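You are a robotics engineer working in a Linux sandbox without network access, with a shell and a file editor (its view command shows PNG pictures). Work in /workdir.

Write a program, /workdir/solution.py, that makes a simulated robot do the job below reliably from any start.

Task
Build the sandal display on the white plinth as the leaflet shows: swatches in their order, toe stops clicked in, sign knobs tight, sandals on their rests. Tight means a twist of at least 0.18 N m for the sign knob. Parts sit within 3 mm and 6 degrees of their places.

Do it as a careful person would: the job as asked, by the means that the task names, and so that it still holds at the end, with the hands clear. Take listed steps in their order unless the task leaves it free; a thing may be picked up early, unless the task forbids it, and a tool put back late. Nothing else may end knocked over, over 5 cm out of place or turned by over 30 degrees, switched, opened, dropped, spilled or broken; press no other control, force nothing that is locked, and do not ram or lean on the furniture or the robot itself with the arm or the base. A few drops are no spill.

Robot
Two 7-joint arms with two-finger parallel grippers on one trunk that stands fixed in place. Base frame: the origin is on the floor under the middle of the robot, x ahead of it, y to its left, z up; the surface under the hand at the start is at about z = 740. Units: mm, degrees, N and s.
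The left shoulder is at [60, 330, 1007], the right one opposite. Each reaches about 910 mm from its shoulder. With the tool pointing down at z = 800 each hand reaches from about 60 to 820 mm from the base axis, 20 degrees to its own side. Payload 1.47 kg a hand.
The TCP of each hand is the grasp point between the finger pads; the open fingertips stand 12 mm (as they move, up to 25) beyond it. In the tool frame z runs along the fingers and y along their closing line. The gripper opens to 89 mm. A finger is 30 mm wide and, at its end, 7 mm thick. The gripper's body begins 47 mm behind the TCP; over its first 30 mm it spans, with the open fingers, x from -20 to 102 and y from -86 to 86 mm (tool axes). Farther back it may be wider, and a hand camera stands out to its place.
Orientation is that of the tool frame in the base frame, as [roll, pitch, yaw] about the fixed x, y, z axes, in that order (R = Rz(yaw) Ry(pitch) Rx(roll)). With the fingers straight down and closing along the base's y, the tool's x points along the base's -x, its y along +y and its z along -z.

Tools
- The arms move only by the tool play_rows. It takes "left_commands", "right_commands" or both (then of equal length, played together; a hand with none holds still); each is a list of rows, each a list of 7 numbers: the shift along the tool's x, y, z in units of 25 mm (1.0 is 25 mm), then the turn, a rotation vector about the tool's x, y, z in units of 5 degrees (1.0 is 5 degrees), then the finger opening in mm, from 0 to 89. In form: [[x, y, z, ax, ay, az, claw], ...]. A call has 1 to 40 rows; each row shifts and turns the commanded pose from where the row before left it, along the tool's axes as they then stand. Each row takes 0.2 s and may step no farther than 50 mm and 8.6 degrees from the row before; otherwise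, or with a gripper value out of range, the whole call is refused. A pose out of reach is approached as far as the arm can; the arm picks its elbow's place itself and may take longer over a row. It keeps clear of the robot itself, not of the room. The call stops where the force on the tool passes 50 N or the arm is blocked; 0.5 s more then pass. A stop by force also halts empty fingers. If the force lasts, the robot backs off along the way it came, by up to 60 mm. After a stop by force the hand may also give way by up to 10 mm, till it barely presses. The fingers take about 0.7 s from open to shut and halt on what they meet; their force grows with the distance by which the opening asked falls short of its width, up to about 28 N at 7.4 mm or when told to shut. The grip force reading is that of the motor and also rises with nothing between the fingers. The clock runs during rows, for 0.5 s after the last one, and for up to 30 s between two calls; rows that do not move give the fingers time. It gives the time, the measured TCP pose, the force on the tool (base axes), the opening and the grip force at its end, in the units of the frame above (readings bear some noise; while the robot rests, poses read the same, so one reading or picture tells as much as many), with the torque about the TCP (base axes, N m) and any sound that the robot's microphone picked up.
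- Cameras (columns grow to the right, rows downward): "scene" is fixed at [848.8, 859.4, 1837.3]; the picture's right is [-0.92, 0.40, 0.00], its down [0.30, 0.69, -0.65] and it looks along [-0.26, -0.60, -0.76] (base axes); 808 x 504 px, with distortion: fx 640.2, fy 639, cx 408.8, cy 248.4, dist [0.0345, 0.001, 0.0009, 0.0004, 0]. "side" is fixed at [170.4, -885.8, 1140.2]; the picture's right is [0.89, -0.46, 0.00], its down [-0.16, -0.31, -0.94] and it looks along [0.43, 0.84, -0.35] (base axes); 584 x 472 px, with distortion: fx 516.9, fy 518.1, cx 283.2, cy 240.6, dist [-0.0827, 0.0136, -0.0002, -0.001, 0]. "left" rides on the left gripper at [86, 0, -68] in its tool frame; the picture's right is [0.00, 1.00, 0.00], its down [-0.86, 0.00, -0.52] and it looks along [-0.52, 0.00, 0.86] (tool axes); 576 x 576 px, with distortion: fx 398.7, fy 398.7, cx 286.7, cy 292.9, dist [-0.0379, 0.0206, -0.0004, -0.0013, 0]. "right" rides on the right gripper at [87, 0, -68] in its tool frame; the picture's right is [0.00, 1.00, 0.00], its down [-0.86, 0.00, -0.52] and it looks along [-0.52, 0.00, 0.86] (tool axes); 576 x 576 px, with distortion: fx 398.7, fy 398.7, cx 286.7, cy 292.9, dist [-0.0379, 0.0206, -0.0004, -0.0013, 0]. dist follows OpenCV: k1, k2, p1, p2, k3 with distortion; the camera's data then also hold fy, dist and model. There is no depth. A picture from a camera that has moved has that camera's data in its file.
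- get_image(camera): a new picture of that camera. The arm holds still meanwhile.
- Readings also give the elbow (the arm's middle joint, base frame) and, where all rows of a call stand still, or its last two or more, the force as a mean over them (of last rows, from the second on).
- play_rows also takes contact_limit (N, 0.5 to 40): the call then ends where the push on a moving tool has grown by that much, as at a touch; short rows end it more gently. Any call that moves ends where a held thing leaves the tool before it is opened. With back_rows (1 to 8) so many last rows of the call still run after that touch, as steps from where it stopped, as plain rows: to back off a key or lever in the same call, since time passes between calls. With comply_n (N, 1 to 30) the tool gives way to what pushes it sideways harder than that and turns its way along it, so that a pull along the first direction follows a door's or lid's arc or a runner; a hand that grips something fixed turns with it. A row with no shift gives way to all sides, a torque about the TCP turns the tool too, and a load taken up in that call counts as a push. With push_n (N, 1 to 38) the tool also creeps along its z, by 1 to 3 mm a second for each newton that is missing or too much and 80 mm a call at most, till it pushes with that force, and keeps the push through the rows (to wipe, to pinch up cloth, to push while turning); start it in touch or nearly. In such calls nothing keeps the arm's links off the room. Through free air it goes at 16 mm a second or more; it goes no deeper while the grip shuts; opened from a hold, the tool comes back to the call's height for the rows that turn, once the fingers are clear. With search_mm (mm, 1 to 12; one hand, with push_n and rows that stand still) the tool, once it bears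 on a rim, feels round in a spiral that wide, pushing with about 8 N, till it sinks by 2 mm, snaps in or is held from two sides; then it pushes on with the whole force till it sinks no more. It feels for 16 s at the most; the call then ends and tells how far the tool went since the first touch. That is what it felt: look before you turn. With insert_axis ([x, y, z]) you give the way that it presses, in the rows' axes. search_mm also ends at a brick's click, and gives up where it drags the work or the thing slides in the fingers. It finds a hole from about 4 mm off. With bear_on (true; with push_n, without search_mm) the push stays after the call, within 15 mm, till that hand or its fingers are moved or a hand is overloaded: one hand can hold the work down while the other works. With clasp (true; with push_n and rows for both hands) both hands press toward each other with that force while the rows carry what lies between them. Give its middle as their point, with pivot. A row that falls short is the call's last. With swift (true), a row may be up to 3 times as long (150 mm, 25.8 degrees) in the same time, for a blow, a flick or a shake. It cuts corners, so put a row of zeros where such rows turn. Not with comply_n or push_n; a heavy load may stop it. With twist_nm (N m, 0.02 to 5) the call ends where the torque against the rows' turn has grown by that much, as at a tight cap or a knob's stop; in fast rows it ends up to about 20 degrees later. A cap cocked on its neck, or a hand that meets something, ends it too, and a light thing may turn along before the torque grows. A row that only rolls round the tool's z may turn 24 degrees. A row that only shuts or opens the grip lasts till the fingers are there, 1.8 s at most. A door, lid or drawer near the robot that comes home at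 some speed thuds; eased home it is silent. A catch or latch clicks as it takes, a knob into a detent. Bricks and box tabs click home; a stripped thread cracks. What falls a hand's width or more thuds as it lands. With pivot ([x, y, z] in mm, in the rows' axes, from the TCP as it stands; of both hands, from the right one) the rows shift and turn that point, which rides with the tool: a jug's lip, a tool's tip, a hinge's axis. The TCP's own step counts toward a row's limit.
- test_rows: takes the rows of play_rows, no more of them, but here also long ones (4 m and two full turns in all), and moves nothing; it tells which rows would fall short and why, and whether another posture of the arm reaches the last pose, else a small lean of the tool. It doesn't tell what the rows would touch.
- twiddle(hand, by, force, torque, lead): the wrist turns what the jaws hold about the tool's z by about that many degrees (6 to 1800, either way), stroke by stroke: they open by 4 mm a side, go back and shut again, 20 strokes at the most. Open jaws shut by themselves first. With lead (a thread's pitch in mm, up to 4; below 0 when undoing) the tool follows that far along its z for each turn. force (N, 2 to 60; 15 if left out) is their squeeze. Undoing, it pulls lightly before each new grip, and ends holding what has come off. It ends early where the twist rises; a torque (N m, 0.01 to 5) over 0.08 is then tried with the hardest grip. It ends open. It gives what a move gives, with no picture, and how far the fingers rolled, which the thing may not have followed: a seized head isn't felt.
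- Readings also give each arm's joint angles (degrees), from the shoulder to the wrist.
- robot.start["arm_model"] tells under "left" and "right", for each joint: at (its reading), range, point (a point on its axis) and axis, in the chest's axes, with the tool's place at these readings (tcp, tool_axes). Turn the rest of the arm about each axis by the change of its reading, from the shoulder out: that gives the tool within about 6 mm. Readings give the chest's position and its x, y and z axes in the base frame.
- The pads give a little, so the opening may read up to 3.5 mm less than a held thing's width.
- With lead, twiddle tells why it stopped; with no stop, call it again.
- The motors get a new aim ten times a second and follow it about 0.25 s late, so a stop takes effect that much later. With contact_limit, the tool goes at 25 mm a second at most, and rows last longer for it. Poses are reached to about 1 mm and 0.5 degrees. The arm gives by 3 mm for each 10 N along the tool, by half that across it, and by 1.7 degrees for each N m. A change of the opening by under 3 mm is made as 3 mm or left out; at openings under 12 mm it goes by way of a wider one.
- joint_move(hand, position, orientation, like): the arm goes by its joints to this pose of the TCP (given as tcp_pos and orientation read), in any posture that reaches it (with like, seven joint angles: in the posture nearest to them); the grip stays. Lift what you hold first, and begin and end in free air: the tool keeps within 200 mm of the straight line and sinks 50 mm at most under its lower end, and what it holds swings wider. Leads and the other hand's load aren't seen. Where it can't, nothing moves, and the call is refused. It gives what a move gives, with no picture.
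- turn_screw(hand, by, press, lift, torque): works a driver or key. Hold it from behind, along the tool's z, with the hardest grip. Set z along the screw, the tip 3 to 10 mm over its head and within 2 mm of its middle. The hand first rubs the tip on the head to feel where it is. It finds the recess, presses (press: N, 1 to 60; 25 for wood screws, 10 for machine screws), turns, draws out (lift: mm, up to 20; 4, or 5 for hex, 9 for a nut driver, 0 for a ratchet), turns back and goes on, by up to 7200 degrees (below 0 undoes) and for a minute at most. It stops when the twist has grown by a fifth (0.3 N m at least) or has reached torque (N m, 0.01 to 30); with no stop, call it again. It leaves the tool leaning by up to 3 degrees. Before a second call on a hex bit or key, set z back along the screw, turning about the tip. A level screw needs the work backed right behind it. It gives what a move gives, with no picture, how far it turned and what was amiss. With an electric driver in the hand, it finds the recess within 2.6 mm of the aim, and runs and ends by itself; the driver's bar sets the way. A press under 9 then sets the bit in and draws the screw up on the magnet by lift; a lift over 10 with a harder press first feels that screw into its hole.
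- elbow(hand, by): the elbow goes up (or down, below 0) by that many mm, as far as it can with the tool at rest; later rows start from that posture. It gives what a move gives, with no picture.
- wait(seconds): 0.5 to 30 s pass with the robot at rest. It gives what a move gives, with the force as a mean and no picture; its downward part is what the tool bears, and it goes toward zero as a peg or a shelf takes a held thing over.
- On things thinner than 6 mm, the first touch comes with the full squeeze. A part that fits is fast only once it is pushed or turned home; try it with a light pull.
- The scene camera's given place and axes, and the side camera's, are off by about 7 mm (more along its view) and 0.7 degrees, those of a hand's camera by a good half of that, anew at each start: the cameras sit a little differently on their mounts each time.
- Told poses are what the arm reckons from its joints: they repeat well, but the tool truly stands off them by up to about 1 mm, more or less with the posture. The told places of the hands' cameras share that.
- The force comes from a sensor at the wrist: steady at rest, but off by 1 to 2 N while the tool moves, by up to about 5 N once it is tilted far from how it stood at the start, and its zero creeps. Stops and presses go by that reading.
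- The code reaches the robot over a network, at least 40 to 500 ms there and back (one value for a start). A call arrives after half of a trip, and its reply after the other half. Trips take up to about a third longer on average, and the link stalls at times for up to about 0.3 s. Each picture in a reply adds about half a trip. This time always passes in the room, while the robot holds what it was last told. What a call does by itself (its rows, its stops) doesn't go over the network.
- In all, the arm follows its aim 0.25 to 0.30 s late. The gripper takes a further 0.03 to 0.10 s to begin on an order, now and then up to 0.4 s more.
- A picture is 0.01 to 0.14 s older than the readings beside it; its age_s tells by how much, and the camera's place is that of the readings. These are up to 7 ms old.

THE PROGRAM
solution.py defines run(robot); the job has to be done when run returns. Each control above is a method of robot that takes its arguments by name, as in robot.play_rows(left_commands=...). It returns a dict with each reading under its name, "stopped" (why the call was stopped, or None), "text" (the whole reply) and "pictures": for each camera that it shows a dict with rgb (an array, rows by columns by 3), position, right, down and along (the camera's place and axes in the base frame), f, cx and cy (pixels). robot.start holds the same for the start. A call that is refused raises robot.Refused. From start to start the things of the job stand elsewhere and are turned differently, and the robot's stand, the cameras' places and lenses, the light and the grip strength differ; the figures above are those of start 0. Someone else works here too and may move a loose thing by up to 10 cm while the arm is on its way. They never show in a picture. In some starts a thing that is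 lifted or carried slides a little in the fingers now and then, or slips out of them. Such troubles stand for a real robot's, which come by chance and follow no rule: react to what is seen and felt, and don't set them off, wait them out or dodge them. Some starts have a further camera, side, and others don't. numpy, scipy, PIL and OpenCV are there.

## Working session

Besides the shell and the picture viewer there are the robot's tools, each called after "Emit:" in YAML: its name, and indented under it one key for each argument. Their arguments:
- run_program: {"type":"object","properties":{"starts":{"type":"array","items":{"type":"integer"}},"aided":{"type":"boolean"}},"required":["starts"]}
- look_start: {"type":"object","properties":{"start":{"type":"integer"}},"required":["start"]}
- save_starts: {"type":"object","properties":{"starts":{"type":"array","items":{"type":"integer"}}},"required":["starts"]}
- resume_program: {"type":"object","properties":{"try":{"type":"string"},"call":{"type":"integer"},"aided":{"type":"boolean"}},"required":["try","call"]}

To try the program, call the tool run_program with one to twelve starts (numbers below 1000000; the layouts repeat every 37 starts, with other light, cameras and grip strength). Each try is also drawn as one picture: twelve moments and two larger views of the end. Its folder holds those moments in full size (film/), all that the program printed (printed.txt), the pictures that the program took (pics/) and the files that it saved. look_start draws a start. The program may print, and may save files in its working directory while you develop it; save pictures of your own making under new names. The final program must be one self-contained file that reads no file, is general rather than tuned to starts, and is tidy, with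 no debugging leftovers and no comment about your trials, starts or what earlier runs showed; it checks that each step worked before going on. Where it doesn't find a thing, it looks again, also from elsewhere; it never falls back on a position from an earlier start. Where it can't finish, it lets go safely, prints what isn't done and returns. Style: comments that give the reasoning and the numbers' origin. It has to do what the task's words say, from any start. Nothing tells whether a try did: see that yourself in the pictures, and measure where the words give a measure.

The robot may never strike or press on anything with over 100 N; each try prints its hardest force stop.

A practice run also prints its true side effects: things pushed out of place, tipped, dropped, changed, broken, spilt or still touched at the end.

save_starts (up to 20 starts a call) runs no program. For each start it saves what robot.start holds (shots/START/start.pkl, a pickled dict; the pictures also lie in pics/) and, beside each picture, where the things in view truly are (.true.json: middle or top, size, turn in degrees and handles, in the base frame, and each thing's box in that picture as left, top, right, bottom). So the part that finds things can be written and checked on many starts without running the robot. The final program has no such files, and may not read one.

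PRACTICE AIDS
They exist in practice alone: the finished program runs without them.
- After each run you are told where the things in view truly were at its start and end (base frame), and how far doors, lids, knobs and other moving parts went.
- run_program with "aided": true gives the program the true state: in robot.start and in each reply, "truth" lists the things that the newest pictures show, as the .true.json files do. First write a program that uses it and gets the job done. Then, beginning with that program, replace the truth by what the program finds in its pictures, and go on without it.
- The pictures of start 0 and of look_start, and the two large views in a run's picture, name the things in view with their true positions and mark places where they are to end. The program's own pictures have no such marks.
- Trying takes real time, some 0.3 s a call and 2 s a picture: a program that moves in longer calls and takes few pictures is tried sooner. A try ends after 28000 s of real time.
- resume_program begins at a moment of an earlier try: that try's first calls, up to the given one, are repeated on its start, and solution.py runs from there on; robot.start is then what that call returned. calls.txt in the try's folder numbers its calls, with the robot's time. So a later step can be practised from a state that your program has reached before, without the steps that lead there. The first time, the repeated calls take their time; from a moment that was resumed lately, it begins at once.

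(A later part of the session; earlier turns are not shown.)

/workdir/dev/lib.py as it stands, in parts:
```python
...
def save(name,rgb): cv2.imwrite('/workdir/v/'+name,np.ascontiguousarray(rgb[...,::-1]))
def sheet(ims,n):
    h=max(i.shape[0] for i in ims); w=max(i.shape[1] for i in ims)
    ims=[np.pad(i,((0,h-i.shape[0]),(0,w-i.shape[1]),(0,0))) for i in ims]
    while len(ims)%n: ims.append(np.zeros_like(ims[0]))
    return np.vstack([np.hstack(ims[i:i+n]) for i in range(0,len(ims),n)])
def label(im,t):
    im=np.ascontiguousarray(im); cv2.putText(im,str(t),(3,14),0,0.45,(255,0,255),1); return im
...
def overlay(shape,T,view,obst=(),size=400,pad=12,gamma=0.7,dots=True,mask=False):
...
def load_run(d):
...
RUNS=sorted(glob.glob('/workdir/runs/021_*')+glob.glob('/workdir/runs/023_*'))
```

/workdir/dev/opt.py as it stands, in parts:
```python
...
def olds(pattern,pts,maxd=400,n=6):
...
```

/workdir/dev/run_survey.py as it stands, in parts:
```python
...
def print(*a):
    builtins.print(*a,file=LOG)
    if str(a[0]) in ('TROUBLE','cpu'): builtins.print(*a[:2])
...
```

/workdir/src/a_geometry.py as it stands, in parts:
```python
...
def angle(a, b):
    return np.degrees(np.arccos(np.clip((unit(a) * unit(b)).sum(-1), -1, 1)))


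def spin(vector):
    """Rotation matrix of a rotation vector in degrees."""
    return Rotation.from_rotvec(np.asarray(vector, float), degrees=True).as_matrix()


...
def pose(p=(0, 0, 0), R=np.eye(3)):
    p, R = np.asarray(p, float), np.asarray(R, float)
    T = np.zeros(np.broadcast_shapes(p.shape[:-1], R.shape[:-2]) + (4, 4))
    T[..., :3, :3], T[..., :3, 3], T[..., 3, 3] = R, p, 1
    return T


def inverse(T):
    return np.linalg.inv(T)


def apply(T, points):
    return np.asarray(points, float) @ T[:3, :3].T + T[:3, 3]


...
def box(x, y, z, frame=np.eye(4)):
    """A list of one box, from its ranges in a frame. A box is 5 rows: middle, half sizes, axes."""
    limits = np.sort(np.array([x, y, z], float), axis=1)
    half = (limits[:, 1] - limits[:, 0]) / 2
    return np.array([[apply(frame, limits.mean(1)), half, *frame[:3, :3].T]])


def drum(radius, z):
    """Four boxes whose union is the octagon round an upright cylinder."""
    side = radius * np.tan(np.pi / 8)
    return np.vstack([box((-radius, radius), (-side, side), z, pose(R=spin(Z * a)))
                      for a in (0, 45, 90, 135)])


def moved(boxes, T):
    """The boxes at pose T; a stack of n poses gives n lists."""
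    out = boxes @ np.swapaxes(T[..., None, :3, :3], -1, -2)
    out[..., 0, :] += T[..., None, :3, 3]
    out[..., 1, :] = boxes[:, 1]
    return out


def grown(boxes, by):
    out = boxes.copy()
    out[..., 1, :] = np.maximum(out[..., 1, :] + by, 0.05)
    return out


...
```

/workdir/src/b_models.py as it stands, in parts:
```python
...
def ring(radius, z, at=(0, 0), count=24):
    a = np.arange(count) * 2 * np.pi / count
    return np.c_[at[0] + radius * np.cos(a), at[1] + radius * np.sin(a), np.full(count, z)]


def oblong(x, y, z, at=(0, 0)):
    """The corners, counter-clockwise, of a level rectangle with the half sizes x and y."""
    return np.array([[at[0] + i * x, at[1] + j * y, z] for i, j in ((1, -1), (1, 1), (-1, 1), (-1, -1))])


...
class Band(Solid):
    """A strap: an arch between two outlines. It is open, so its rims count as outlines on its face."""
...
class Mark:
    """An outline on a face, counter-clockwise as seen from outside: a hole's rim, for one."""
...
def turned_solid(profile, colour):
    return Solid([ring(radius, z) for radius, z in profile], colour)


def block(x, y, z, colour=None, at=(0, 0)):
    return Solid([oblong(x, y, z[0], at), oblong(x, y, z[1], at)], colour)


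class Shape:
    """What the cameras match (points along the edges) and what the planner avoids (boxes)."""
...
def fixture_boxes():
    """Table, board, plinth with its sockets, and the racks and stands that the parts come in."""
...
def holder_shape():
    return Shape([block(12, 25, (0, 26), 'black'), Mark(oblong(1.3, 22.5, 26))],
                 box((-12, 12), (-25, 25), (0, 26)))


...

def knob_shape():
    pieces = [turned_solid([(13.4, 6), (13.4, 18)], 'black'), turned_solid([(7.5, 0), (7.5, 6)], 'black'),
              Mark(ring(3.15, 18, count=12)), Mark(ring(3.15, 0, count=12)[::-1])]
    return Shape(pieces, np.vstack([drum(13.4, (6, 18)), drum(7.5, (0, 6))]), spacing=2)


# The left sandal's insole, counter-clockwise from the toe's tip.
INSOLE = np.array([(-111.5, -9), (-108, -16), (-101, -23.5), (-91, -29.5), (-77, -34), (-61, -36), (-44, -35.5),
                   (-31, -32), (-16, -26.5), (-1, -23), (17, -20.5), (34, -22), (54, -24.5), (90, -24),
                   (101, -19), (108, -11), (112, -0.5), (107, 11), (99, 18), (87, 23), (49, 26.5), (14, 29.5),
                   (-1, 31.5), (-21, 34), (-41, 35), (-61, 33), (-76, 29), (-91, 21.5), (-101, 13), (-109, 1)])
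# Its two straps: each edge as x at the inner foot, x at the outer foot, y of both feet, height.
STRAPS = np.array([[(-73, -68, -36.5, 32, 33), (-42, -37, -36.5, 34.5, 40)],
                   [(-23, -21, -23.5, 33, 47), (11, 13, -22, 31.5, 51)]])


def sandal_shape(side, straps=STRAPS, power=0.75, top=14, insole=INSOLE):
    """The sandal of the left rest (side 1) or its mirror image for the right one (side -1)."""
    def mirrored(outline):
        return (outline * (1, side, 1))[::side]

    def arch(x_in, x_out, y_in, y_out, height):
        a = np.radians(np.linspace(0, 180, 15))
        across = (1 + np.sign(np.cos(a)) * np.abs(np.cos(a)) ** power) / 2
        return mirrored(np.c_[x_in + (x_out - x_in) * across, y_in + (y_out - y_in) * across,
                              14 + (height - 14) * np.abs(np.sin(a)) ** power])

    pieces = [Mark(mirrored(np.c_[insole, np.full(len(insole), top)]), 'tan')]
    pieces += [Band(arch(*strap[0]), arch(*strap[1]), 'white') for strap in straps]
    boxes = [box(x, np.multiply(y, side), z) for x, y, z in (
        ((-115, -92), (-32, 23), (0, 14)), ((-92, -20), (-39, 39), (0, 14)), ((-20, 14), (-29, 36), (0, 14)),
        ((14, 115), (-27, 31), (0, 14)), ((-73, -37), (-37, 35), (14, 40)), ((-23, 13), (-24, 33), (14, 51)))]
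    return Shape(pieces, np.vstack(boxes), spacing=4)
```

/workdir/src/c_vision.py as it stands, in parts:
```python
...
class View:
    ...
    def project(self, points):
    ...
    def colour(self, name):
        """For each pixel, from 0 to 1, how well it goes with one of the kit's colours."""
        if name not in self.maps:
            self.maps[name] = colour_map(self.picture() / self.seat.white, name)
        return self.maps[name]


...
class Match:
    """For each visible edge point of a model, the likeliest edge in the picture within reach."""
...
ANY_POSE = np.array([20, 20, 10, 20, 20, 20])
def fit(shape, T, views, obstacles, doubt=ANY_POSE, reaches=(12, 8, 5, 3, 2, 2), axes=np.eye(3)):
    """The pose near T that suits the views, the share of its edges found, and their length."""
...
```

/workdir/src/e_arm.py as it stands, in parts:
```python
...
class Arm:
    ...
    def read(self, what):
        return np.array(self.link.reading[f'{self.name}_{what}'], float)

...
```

View /workdir/v/a.png

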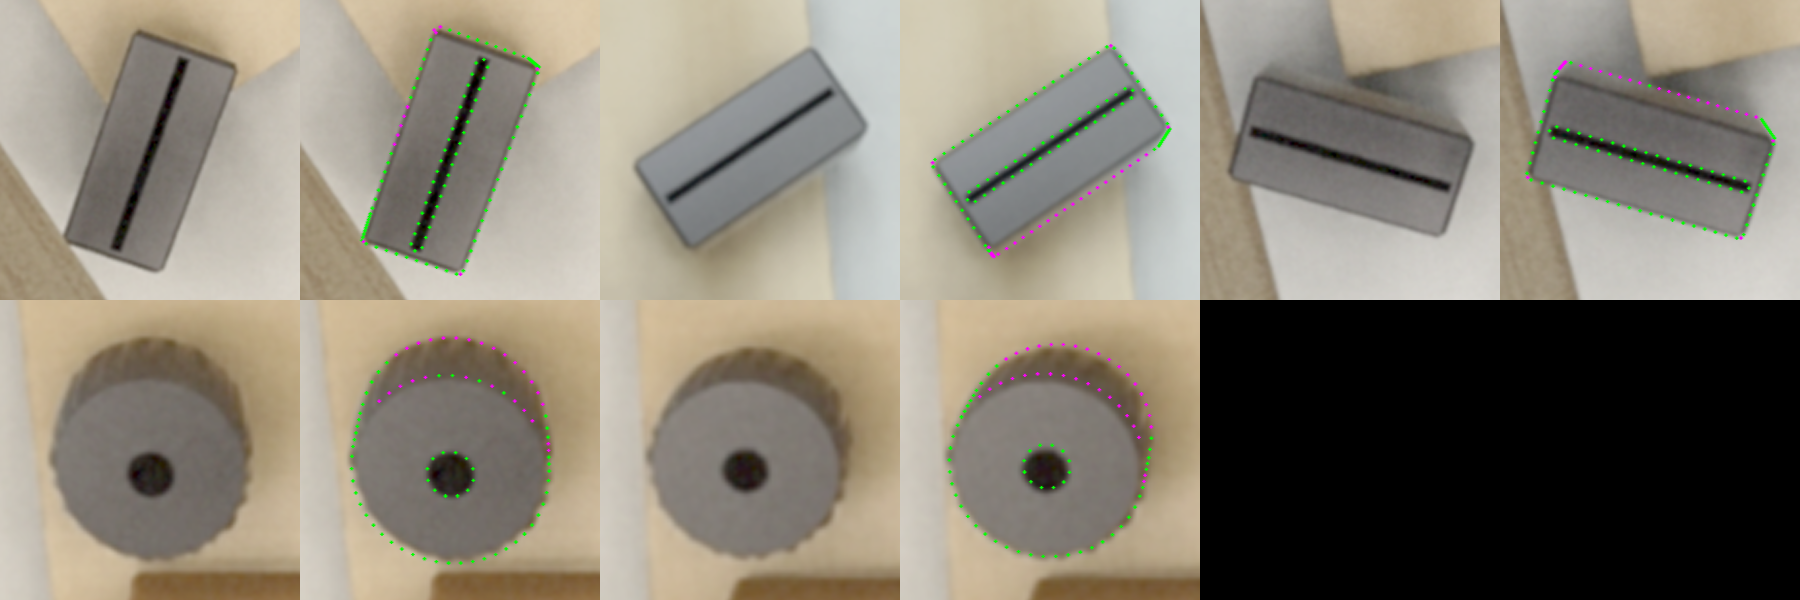

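```bash
cd /workdir; cat /tmp/o1; cat > /tmp/t2.py <<'E'
exec(open('/workdir/dev/opt.py').read())
ims=[]
def crop(v,p,r,size=330):
    c=v.project(np.array([p]))[0]; rr=r*v.focal[0]/np.linalg.norm(p-v.eye); s=size/2/rr
    im=cv2.warpAffine(((v.rgb/255.)**.5*255).astype(np.uint8),np.array([[s,0,size/2-s*c[0]],[0,s,size/2-s*c[1]]]),(size,size),flags=cv2.INTER_CUBIC)
    return label(im,'%s %.0f el%.0f'%(getattr(v,'name','')[-22:],np.linalg.norm(p-v.eye),90-angle(v.eye-p,Z)))
for s in (1,-1):
    p=apply(kit0,(138.5,118*s,200))
    for v in olds('runs/018_start0/pics/3*.png',p,330,4): ims.append(crop(v,p,28))
p=apply(kit0,(-80,-420,-7))
vs=olds('runs/0[01]*_start0/pics/*.png',p,420,300); vs.sort(key=lambda v:-angle(v.eye-p,Z)+np.linalg.norm(v.eye-p)/15)
for v in vs[:12:3]: ims.append(crop(v,p,28))
save('a.png',sheet(ims,4))
E
python /tmp/t2.py
```

```text
0 0.589 
1 0.601 
2 0.602 
[10.9375, 7.9375, 13.375, 16.0]
[[-113.0, -9.0], [-110.0, -17.5], [-102.5, -25.5], [-91.5, -31.0], [-77.0, -34.5], [-60.5, -25.0], [-44.0, -35.5], [-31.0, -32.5], [-16.0, -27.0], [-1.0, -21.5], [17.0, -20.5], [34.0, -22.0], [54.0, -25.0], [90.0, -24.5], [101.0, -19.0], [108.5, -11.5], [111.5, -0.5], [108.5, 12.0], [99.5, 18.5], [87.0, 23.0], [49.0, 27.0], [14.0, 30.5], [-1.0, 30.0], [-21.0, 36.0], [-41.0, 36.5], [-60.0, 28.5], [-77.0, 31.0], [-92.0, 23.5], [-103.0, 14.5], [-111.0, 2.0]]
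```

View /workdir/v/a.png

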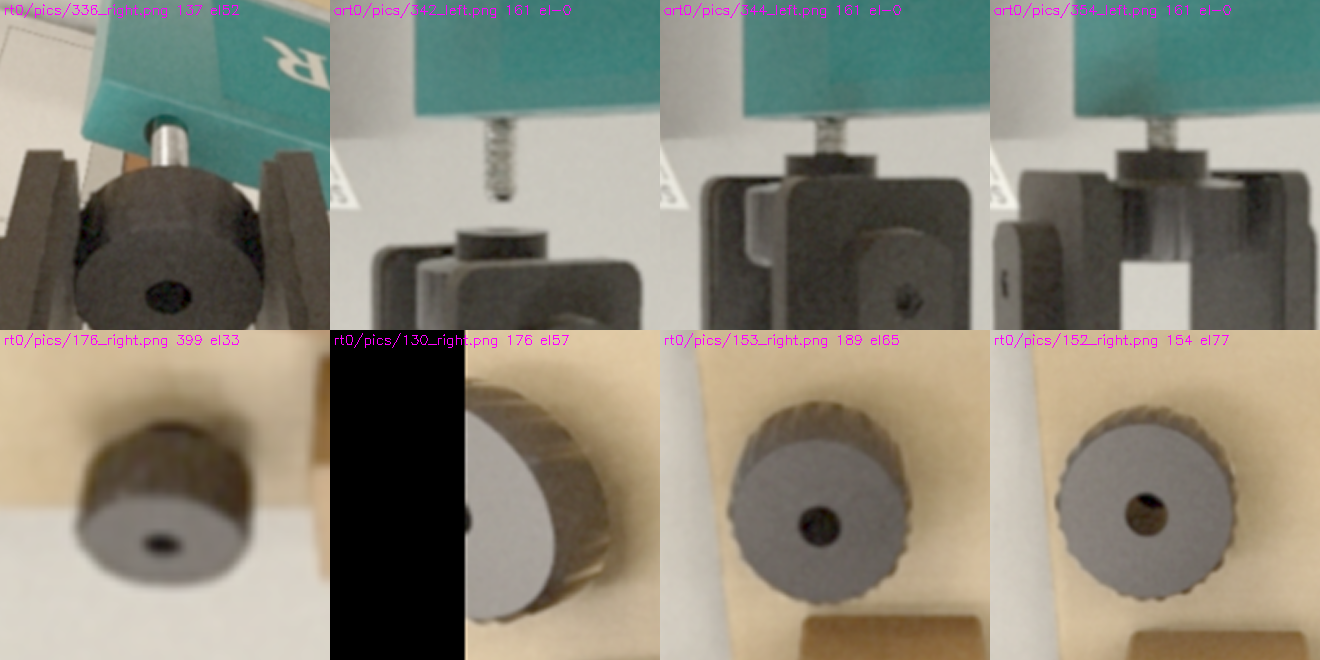

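```bash
cd /workdir; python - <<'E'
s=open('src/b_models.py').read()
a=s.index('def knob_shape')
s=s[:a]+'''def knob_shape():
    pieces = [turned_solid([(13.3, 6), (13.3, 19.4), (12.7, 20)], 'black'), turned_solid([(7.5, 0), (7.5, 6)], 'black'),
              Mark(ring(3.1, 20, count=12)), Mark(ring(3.1, 0, count=12)[::-1])]
    return Shape(pieces, np.vstack([drum(13.4, (6, 20)), drum(7.5, (0, 6))]), spacing=2)


# The left sandal's insole, counter-clockwise from the toe's tip, and its height along x.
INSOLE = np.array([(-113, -9), (-110, -17.5), (-102.5, -25.5), (-91.5, -31), (-77, -34.5), (-61, -36.5), (-44, -35.5),
                   (-31, -32.5), (-16, -27), (-1, -22), (17, -20.5), (34, -22), (54, -25), (90, -24.5), (101, -19),
                   (108.5, -11.5), (112, -0.5), (108.5, 12), (99.5, 18.5), (87, 23), (49, 27), (14, 30.5), (-1, 32),
                   (-21, 35), (-41, 36.5), (-61, 35), (-77, 31), (-92, 23.5), (-103, 14.5), (-111, 2)])
INSOLE_HEIGHT = ((-112, -60, 20, 112), (11, 8, 13.4, 16))
# The edges of its two straps: x at the inner foot, x at the outer foot, y of both feet, height.
STRAPS = np.array([[(-74.4, -69.5, -37.1, 35.4, 34.2), (-42.9, -37.5, -37, 35.8, 40.4)],
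                   [(-25.8, -23.6, -23.5, 33.3, 46.7), (10.5, 13, -23.7, 33.2, 51)]])


def sandal_shape(side):
    """The sandal of the left rest (side 1) or its mirror image for the right one (side -1)."""
    def mirrored(outline):
        return (outline * (1, side, 1))[::side]

    def arch(x_in, x_out, y_in, y_out, height):
        a = np.radians(np.linspace(0, 180, 15))
        across = (1 + np.sign(np.cos(a)) * np.abs(np.cos(a)) ** 0.83) / 2
        return mirrored(np.c_[x_in + (x_out - x_in) * across, y_in + (y_out - y_in) * across,
                              14 + (height - 14) * np.abs(np.sin(a)) ** 0.83])

    pieces = [Mark(mirrored(np.c_[INSOLE, np.interp(INSOLE[:, 0], *INSOLE_HEIGHT)]), 'tan')]
    pieces += [Band(arch(*front), arch(*back), 'white') for front, back in STRAPS]
    boxes = [box(x, np.multiply(y, side), z) for x, y, z in (
        ((-115, -92), (-33, 25), (0, 11)), ((-92, -20), (-39, 39), (0, 11)), ((-20, 14), (-29, 36), (0, 14)),
        ((14, 115), (-27, 31), (0, 16)), ((-74, -37), (-37, 36), (11, 40)), ((-26, 13), (-24, 33), (11, 51)))]
    return Shape(pieces, np.vstack(boxes), spacing=4)


def on_leaflet(across, up):
    """Points of the leaflet's face, from shares of its 424 x 302 mm; it leans back by 28.5 degrees."""
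    across, up = np.broadcast_arrays(across, up)
    return np.c_[302 * up * np.sin(np.radians(28.5)), 424 * (0.5 - across), 302 * up * np.cos(np.radians(28.5))]


def leaflet_shape():
    """Its edge, the dark plan "from above" and some of the frames round its steps."""
    pieces = [Mark(on_leaflet((left, right, right, left), (low, low, high, high))) for left, right, low, high in (
        (0.714, 0.866, 0.045, 0.272), (0, 1, 0, 1), (0.023, 0.215, 0.027, 0.9), (0.407, 0.6, 0.321, 0.9),
        (0.6, 0.978, 0.027, 0.321), (0.023, 0.791, 0.611, 0.9))]
    for piece in pieces[1:]:
        piece.hole = False
    return Shape(pieces, box((0, 150), (-212, 212), (0, 302), pose(R=spin(Y * 28.5))), spacing=8)
'''
s=s.replace("Shape([block(12, 25, (0, 26), 'black'), Mark(oblong(1.3, 22.5, 26))]","Shape([block(11.8, 24.8, (0, 26), 'black'), Mark(oblong(1.3, 22.5, 26))]")
open('src/b_models.py','w').write(s)
E
cat > /tmp/t1.py <<'E'
exec(open('/workdir/dev/lib.py').read())
# colour maps on survey views of a few runs
ims=[]
cols=dict(black=(255,0,255),blue=(0,0,255),teal=(0,255,255),green=(0,255,0),red=(255,0,0),yellow=(255,255,0),tan=(255,128,0),brown=(128,40,40))
for d,i in (('021_start13',3),('023_start18',0),('023_start27',4),('023_start32',3),('023_start36',5),('023_start68',4)):
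    k,V,T=load_run('runs/'+d); v=V[i]
    m=np.clip(sum(v.colour(c)[...,None]*np.array(x) for c,x in cols.items()),0,255).astype(np.uint8)
    ims+=[cv2.resize(v.rgb,(420,420),interpolation=cv2.INTER_AREA),cv2.resize(m*v.open[...,None],(420,420),interpolation=cv2.INTER_AREA)]
save('a.png',sheet(ims,4))
E
python /tmp/t1.py
```

```text
(no output)
```

View /workdir/v/a.png

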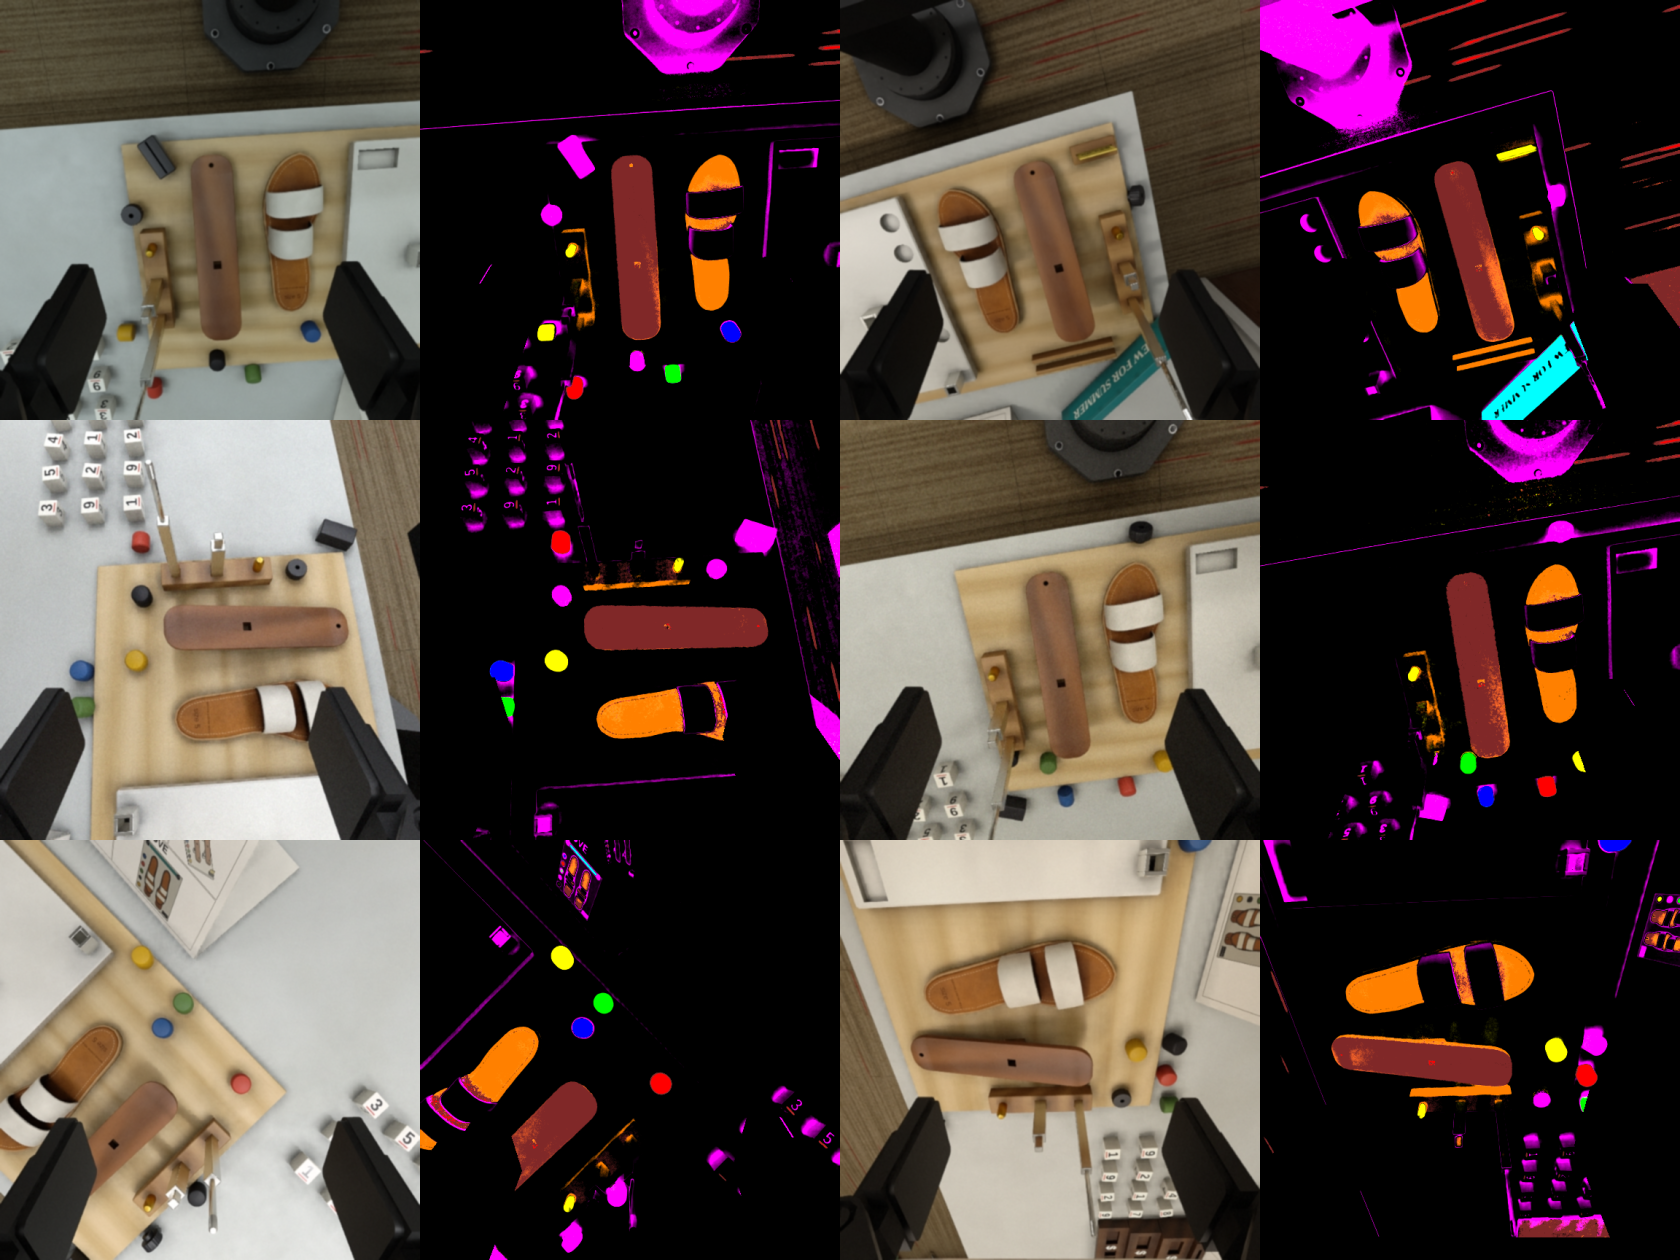

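```bash
cd /workdir; cat > /tmp/t2.py <<'E'
exec(open('/workdir/dev/opt.py').read())
def mk(P,col):
    r=P['r']
    return Shape([turned_solid([(r-P['cr'],0),(r,P['cz']),(r,24-P['sz']),(r-P['k']*P['sr'],24-P['k']*P['sz']),(r-P['sr'],24)],col)],drum(13,(0,24)),1.2)
P=dict(r=12.9,cr=1.2,cz=1.2,sr=3,sz=3,k=.29)
FL=pose((0,0,24),spin(X*180))
cs=[]
for d in RUNS:
    k,V,T=load_run(d); f=moved(fixture_boxes(),k)
    for t in T:
        vs=[v for v in V[16:] if v.target==t['name']]
        if len(vs)<2 or 'swatch' not in t['name'] or t['tilt']<5: continue
        col=t['name'].split()[0]; S=mk(P,col)
        tl=90 if t['tilt']>60 else 25
        best=max((fit(S,pose(t['centre'],spin(Z*y)@spin(Y*tl))@pose((0,0,-12)),vs,f) for y in range(0,360,45)),key=lambda r:r[1])
        cs.append(dict(T=best[0],vs=vs,f=f,col=col,tilt=t['tilt'],k=k,d=d[-7:],c=t['centre']))
def sc(S,T,vs,f):
    T=fit(S,T,vs,f,ANY_POSE,(3,2,2))[0]
    ms=[Match(S,T,v,grown(f,-.8),2) for v in vs]
    return T,sum((m.length*m.strength*np.exp(-.5*(m.offset/0.6)**2)).sum() for m in ms)/(sum(m.length.sum() for m in ms)+20)
def total(P):
    Ss={c:mk(P,c) for c in ('blue','red','green','black','yellow')}
    return np.mean([sc(Ss[c['col']],c['T'],c['vs'],c['f'])[1] for c in cs])
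for it in range(3):
    for c in cs:
        S=mk(P,c['col']); a=sc(S,c['T'],c['vs'],c['f']); b=sc(S,c['T']@FL,c['vs'],c['f'])
        if b[1]>a[1] and c['tilt']>60: a,b=b,a
        c['T']=a[0]; c['m']=(a[1],b[1])
    best=total(P)
    for key,st in dict(r=.1,cr=.4,cz=.4,sr=.5,sz=.5,k=.07).items():
        for sg in (1,-1):
            while True:
                Q=dict(P); Q[key]+=sg*st/1.4**it
                if Q[key]<.05: break
                s=total(Q)
                if s>best+1e-4: best,P=s,Q
                else: break
    print(round(best,3),{k:round(v,2) for k,v in P.items()})
for c in cs:
    K=inverse(c['k'])@c['T']; S=mk(P,c['col'])
    per=[round(sc(S,c['T'],[v],c['f'])[1]-sc(S,c['T']@FL,[v],c['f'])[1],2) for v in c['vs']]
    print(c['d'],c['col'],c['tilt'],'pos',apply(K,(0,0,12)).round(),'axis',K[:3,2].round(2),'err',(apply(c['T'],(0,0,12))-c['c']).round(1),np.round(c['m'],2),per)
E
time python /tmp/t2.py | sed 's/np.float64//g'
```

```text
0.651 {'r': 12.8, 'cr': 1.2, 'cz': 2.0, 'sr': 6.5, 'sz': 3.5, 'k': 0.29}
0.684 {'r': 12.87, 'cr': 1.49, 'cz': 1.43, 'sr': 6.14, 'sz': 3.86, 'k': 0.29}
0.686 {'r': 12.87, 'cr': 1.49, 'cz': 1.43, 'sr': 6.14, 'sz': 3.86, 'k': 0.29}
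_start0 yellow 27 pos [ 204. -313.   -9.] axis [ 0.46 -0.    0.89] err [-0.  -0.1 -0.1] [0.72 0.61] [(-0.0), (0.06)]
_start0 black 28 pos [ 153. -452.   -9.] axis [ 0.   -0.44  0.9 ] err [-0.4 -0.6 -0. ] [0.49 0.49] [(0.0), (-0.0), (0.0), (-0.0)]
start13 yellow 90 pos [ 109. -473.  -12.] axis [-0.02 -1.   -0.02] err [0.2 0.7 0.1] [0.75 0.59] [(0.14), (0.14)]
start13 green 28 pos [ 201. -279.   -7.] axis [0.46 0.   0.89] err [-0.3  1.1  2.1] [0.74 0.72] [(-0.0), (0.16)]
start13 red 90 pos [ 221. -443.  -11.] axis [ 1.   -0.03  0.  ] err [-1.1 -0.3  1. ] [0.82 0.74] [(0.09), (0.09)]
start18 yellow 90 pos [ -21. -469.  -12.] axis [ 0.07 -1.    0.01] err [-0.5  1.1 -0.4] [0.69 0.55] [(0.12), (0.06)]
start20 blue 27 pos [ 197. -452.   -9.] axis [ 0.11 -0.42  0.9 ] err [-0.3 -0.4 -0.2] [0.72 0.71] [(0.0), (0.11)]
start27 green 28 pos [ 202. -243.   -8.] axis [ 0.47 -0.01  0.88] err [ 0.6 -0.2  0.7] [0.64 0.56] [(-0.0), (0.04)]
start27 red 90 pos [ 125. -473.  -12.] axis [-0.07 -1.    0.01] err [-0.2 -0.4 -0.3] [0.82 0.69] [(0.09), (0.12)]
start28 blue 19 pos [ 203. -340.   -9.] axis [0.35 0.03 0.94] err [-1.  -0.4 -0.4] [0.77 0.71] [(0.01), (0.04)]
start32 red 27 pos [ 203. -248.   -9.] axis [ 0.45 -0.01  0.89] err [-0.6  0.3 -0.1] [0.6  0.59] [(-0.0), (0.16)]
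start32 blue 90 pos [ 209. -348.  -12.] axis [1.   0.03 0.01] err [-0.6 -0.4  0.1] [0.74 0.73] [(0.07), (0.02)]
_start4 black 90 pos [ 224. -243.  -13.] axis [1.   0.02 0.02] err [-1.2 -0.5 -1.2] [0.61 0.57] [(0.08), (0.06)]
_start4 green 26 pos [ 203. -400.  -10.] axis [ 0.45 -0.    0.89] err [ 0.1  0.  -0.9] [0.77 0.72] [(0.01), (0.07)]
start68 black 23 pos [ 206. -324.   -9.] axis [0.39 0.02 0.92] err [-0.6  0.4  0.2] [0.56 0.46] [(-0.0), (0.07), (-0.01), (0.07)]
start68 green 90 pos [ 220. -434.  -12.] axis [1.   0.02 0.02] err [ 0.4 -0.4 -0.1] [0.68 0.61] [(0.04), (0.06)]
_start7 black 90 pos [ 211. -293.  -12.] axis [-1.   -0.06 -0.02] err [-0.7  0.2  0.5] [0.46 0.45] [(-0.08), (-0.06)]
_start7 red 90 pos [ 222. -419.  -11.] axis [ 0.99  0.1  -0.02] err [-0.  -1.2  1.1] [0.75 0.62] [(0.1), (0.17)]
real	0m21.891s
user	0m21.814s
sys	0m0.276s
```

```bash
cd /workdir; python - <<'E'
s=open('/tmp/t2.py').read()
s=s.replace("""[(r-P['cr'],0),(r,P['cz']),(r,24-P['sz']),(r-P['k']*P['sr'],24-P['k']*P['sz']),(r-P['sr'],24)]""","""[(r-P['cr'],0),(r,P['cz']),(r,24-P['sz']),(r-P['a'],24-P['az']),(r-P['b'],24-P['bz']),(r-P['sr'],P['H'])]""")
s=s.replace("P=dict(r=12.9,cr=1.2,cz=1.2,sr=3,sz=3,k=.29)","P=dict(r=12.87,cr=1.45,cz=1.45,sr=8,sz=4,a=1,az=2.2,b=3.5,bz=.8,H=24)")
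s=s.replace("dict(r=.1,cr=.4,cz=.4,sr=.5,sz=.5,k=.07)","dict(r=.1,cr=.3,cz=.3,sr=1,sz=.5,a=.3,az=.3,b=.5,bz=.2,H=.2)")
s=s.replace("if Q[key]<.05: break","if Q[key]<.05 or Q['sr']>12: break")
s=s.replace("b[1]>a[1] and c['tilt']>60","c['tilt']>60 and sum(sc(S,c['T'],[v],c['f'])[1]-sc(S,c['T']@FL,[v],c['f'])[1] for v in c['vs'])<0")
s+="save('a.png',sheet([overlay(mk(P,c['col']),c['T'],v,c['f'],size=250,gamma=.6,dots=d) for c in cs if c['tilt']>60 for v in c['vs'][:1] for d in (0,1)],6))\n"
open('/tmp/t2.py','w').write(s)
E
time python /tmp/t2.py | sed 's/np.float64//g' | grep -v ' [12][0-9] pos'
```

```text
0.672 {'r': 12.87, 'cr': 1.45, 'cz': 1.45, 'sr': 9.0, 'sz': 4.5, 'a': 1, 'az': 1.9, 'b': 4.0, 'bz': 0.8, 'H': 23.8}
0.675 {'r': 12.87, 'cr': 1.45, 'cz': 1.45, 'sr': 9.71, 'sz': 4.5, 'a': 1, 'az': 1.9, 'b': 4.0, 'bz': 0.8, 'H': 23.8}
0.681 {'r': 12.82, 'cr': 1.3, 'cz': 1.14, 'sr': 9.71, 'sz': 4.5, 'a': 1.15, 'az': 1.75, 'b': 4.0, 'bz': 0.8, 'H': 23.9}
start13 yellow 90 pos [ 109. -474.  -12.] axis [-0.03 -1.    0.  ] err [0.1 0.5 0.2] [0.75 0.61] [(0.12), (0.16)]
start13 red 90 pos [ 221. -443.  -11.] axis [ 1.   -0.02  0.  ] err [-1.  -0.3  0.9] [0.8  0.73] [(0.09), (0.03)]
start18 yellow 90 pos [ -21. -469.  -12.] axis [ 0.06 -1.    0.03] err [-0.6  1.  -0.3] [0.66 0.57] [(0.14), (0.05)]
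start27 red 90 pos [ 125. -473.  -12.] axis [-0.07 -1.   -0.01] err [-0.2 -0.5 -0.4] [0.79 0.73] [(0.06), (0.1)]
start32 blue 90 pos [ 210. -348.  -12.] axis [1.   0.02 0.01] err [-0.4 -0.3  0.1] [0.75 0.71] [(0.05), (0.03)]
_start4 black 90 pos [ 224. -243.  -13.] axis [1.   0.02 0.01] err [-1.1 -0.5 -1.1] [0.63 0.58] [(0.07), (0.05)]
start68 green 90 pos [ 220. -434.  -12.] axis [1.   0.02 0.01] err [ 0.3 -0.3  0. ] [0.63 0.58] [(0.04), (0.15)]
_start7 black 90 pos [ 213. -293.  -12.] axis [1.   0.06 0.  ] err [0.8 0.3 0.5] [0.47 0.49] [(0.19), (0.05)]
_start7 red 90 pos [ 223. -419.  -11.] axis [1.   0.09 0.  ] err [ 0.3 -1.2  1.2] [0.78 0.66] [(0.07), (0.14)]
real	0m33.273s
user	0m32.858s
sys	0m0.486s
```

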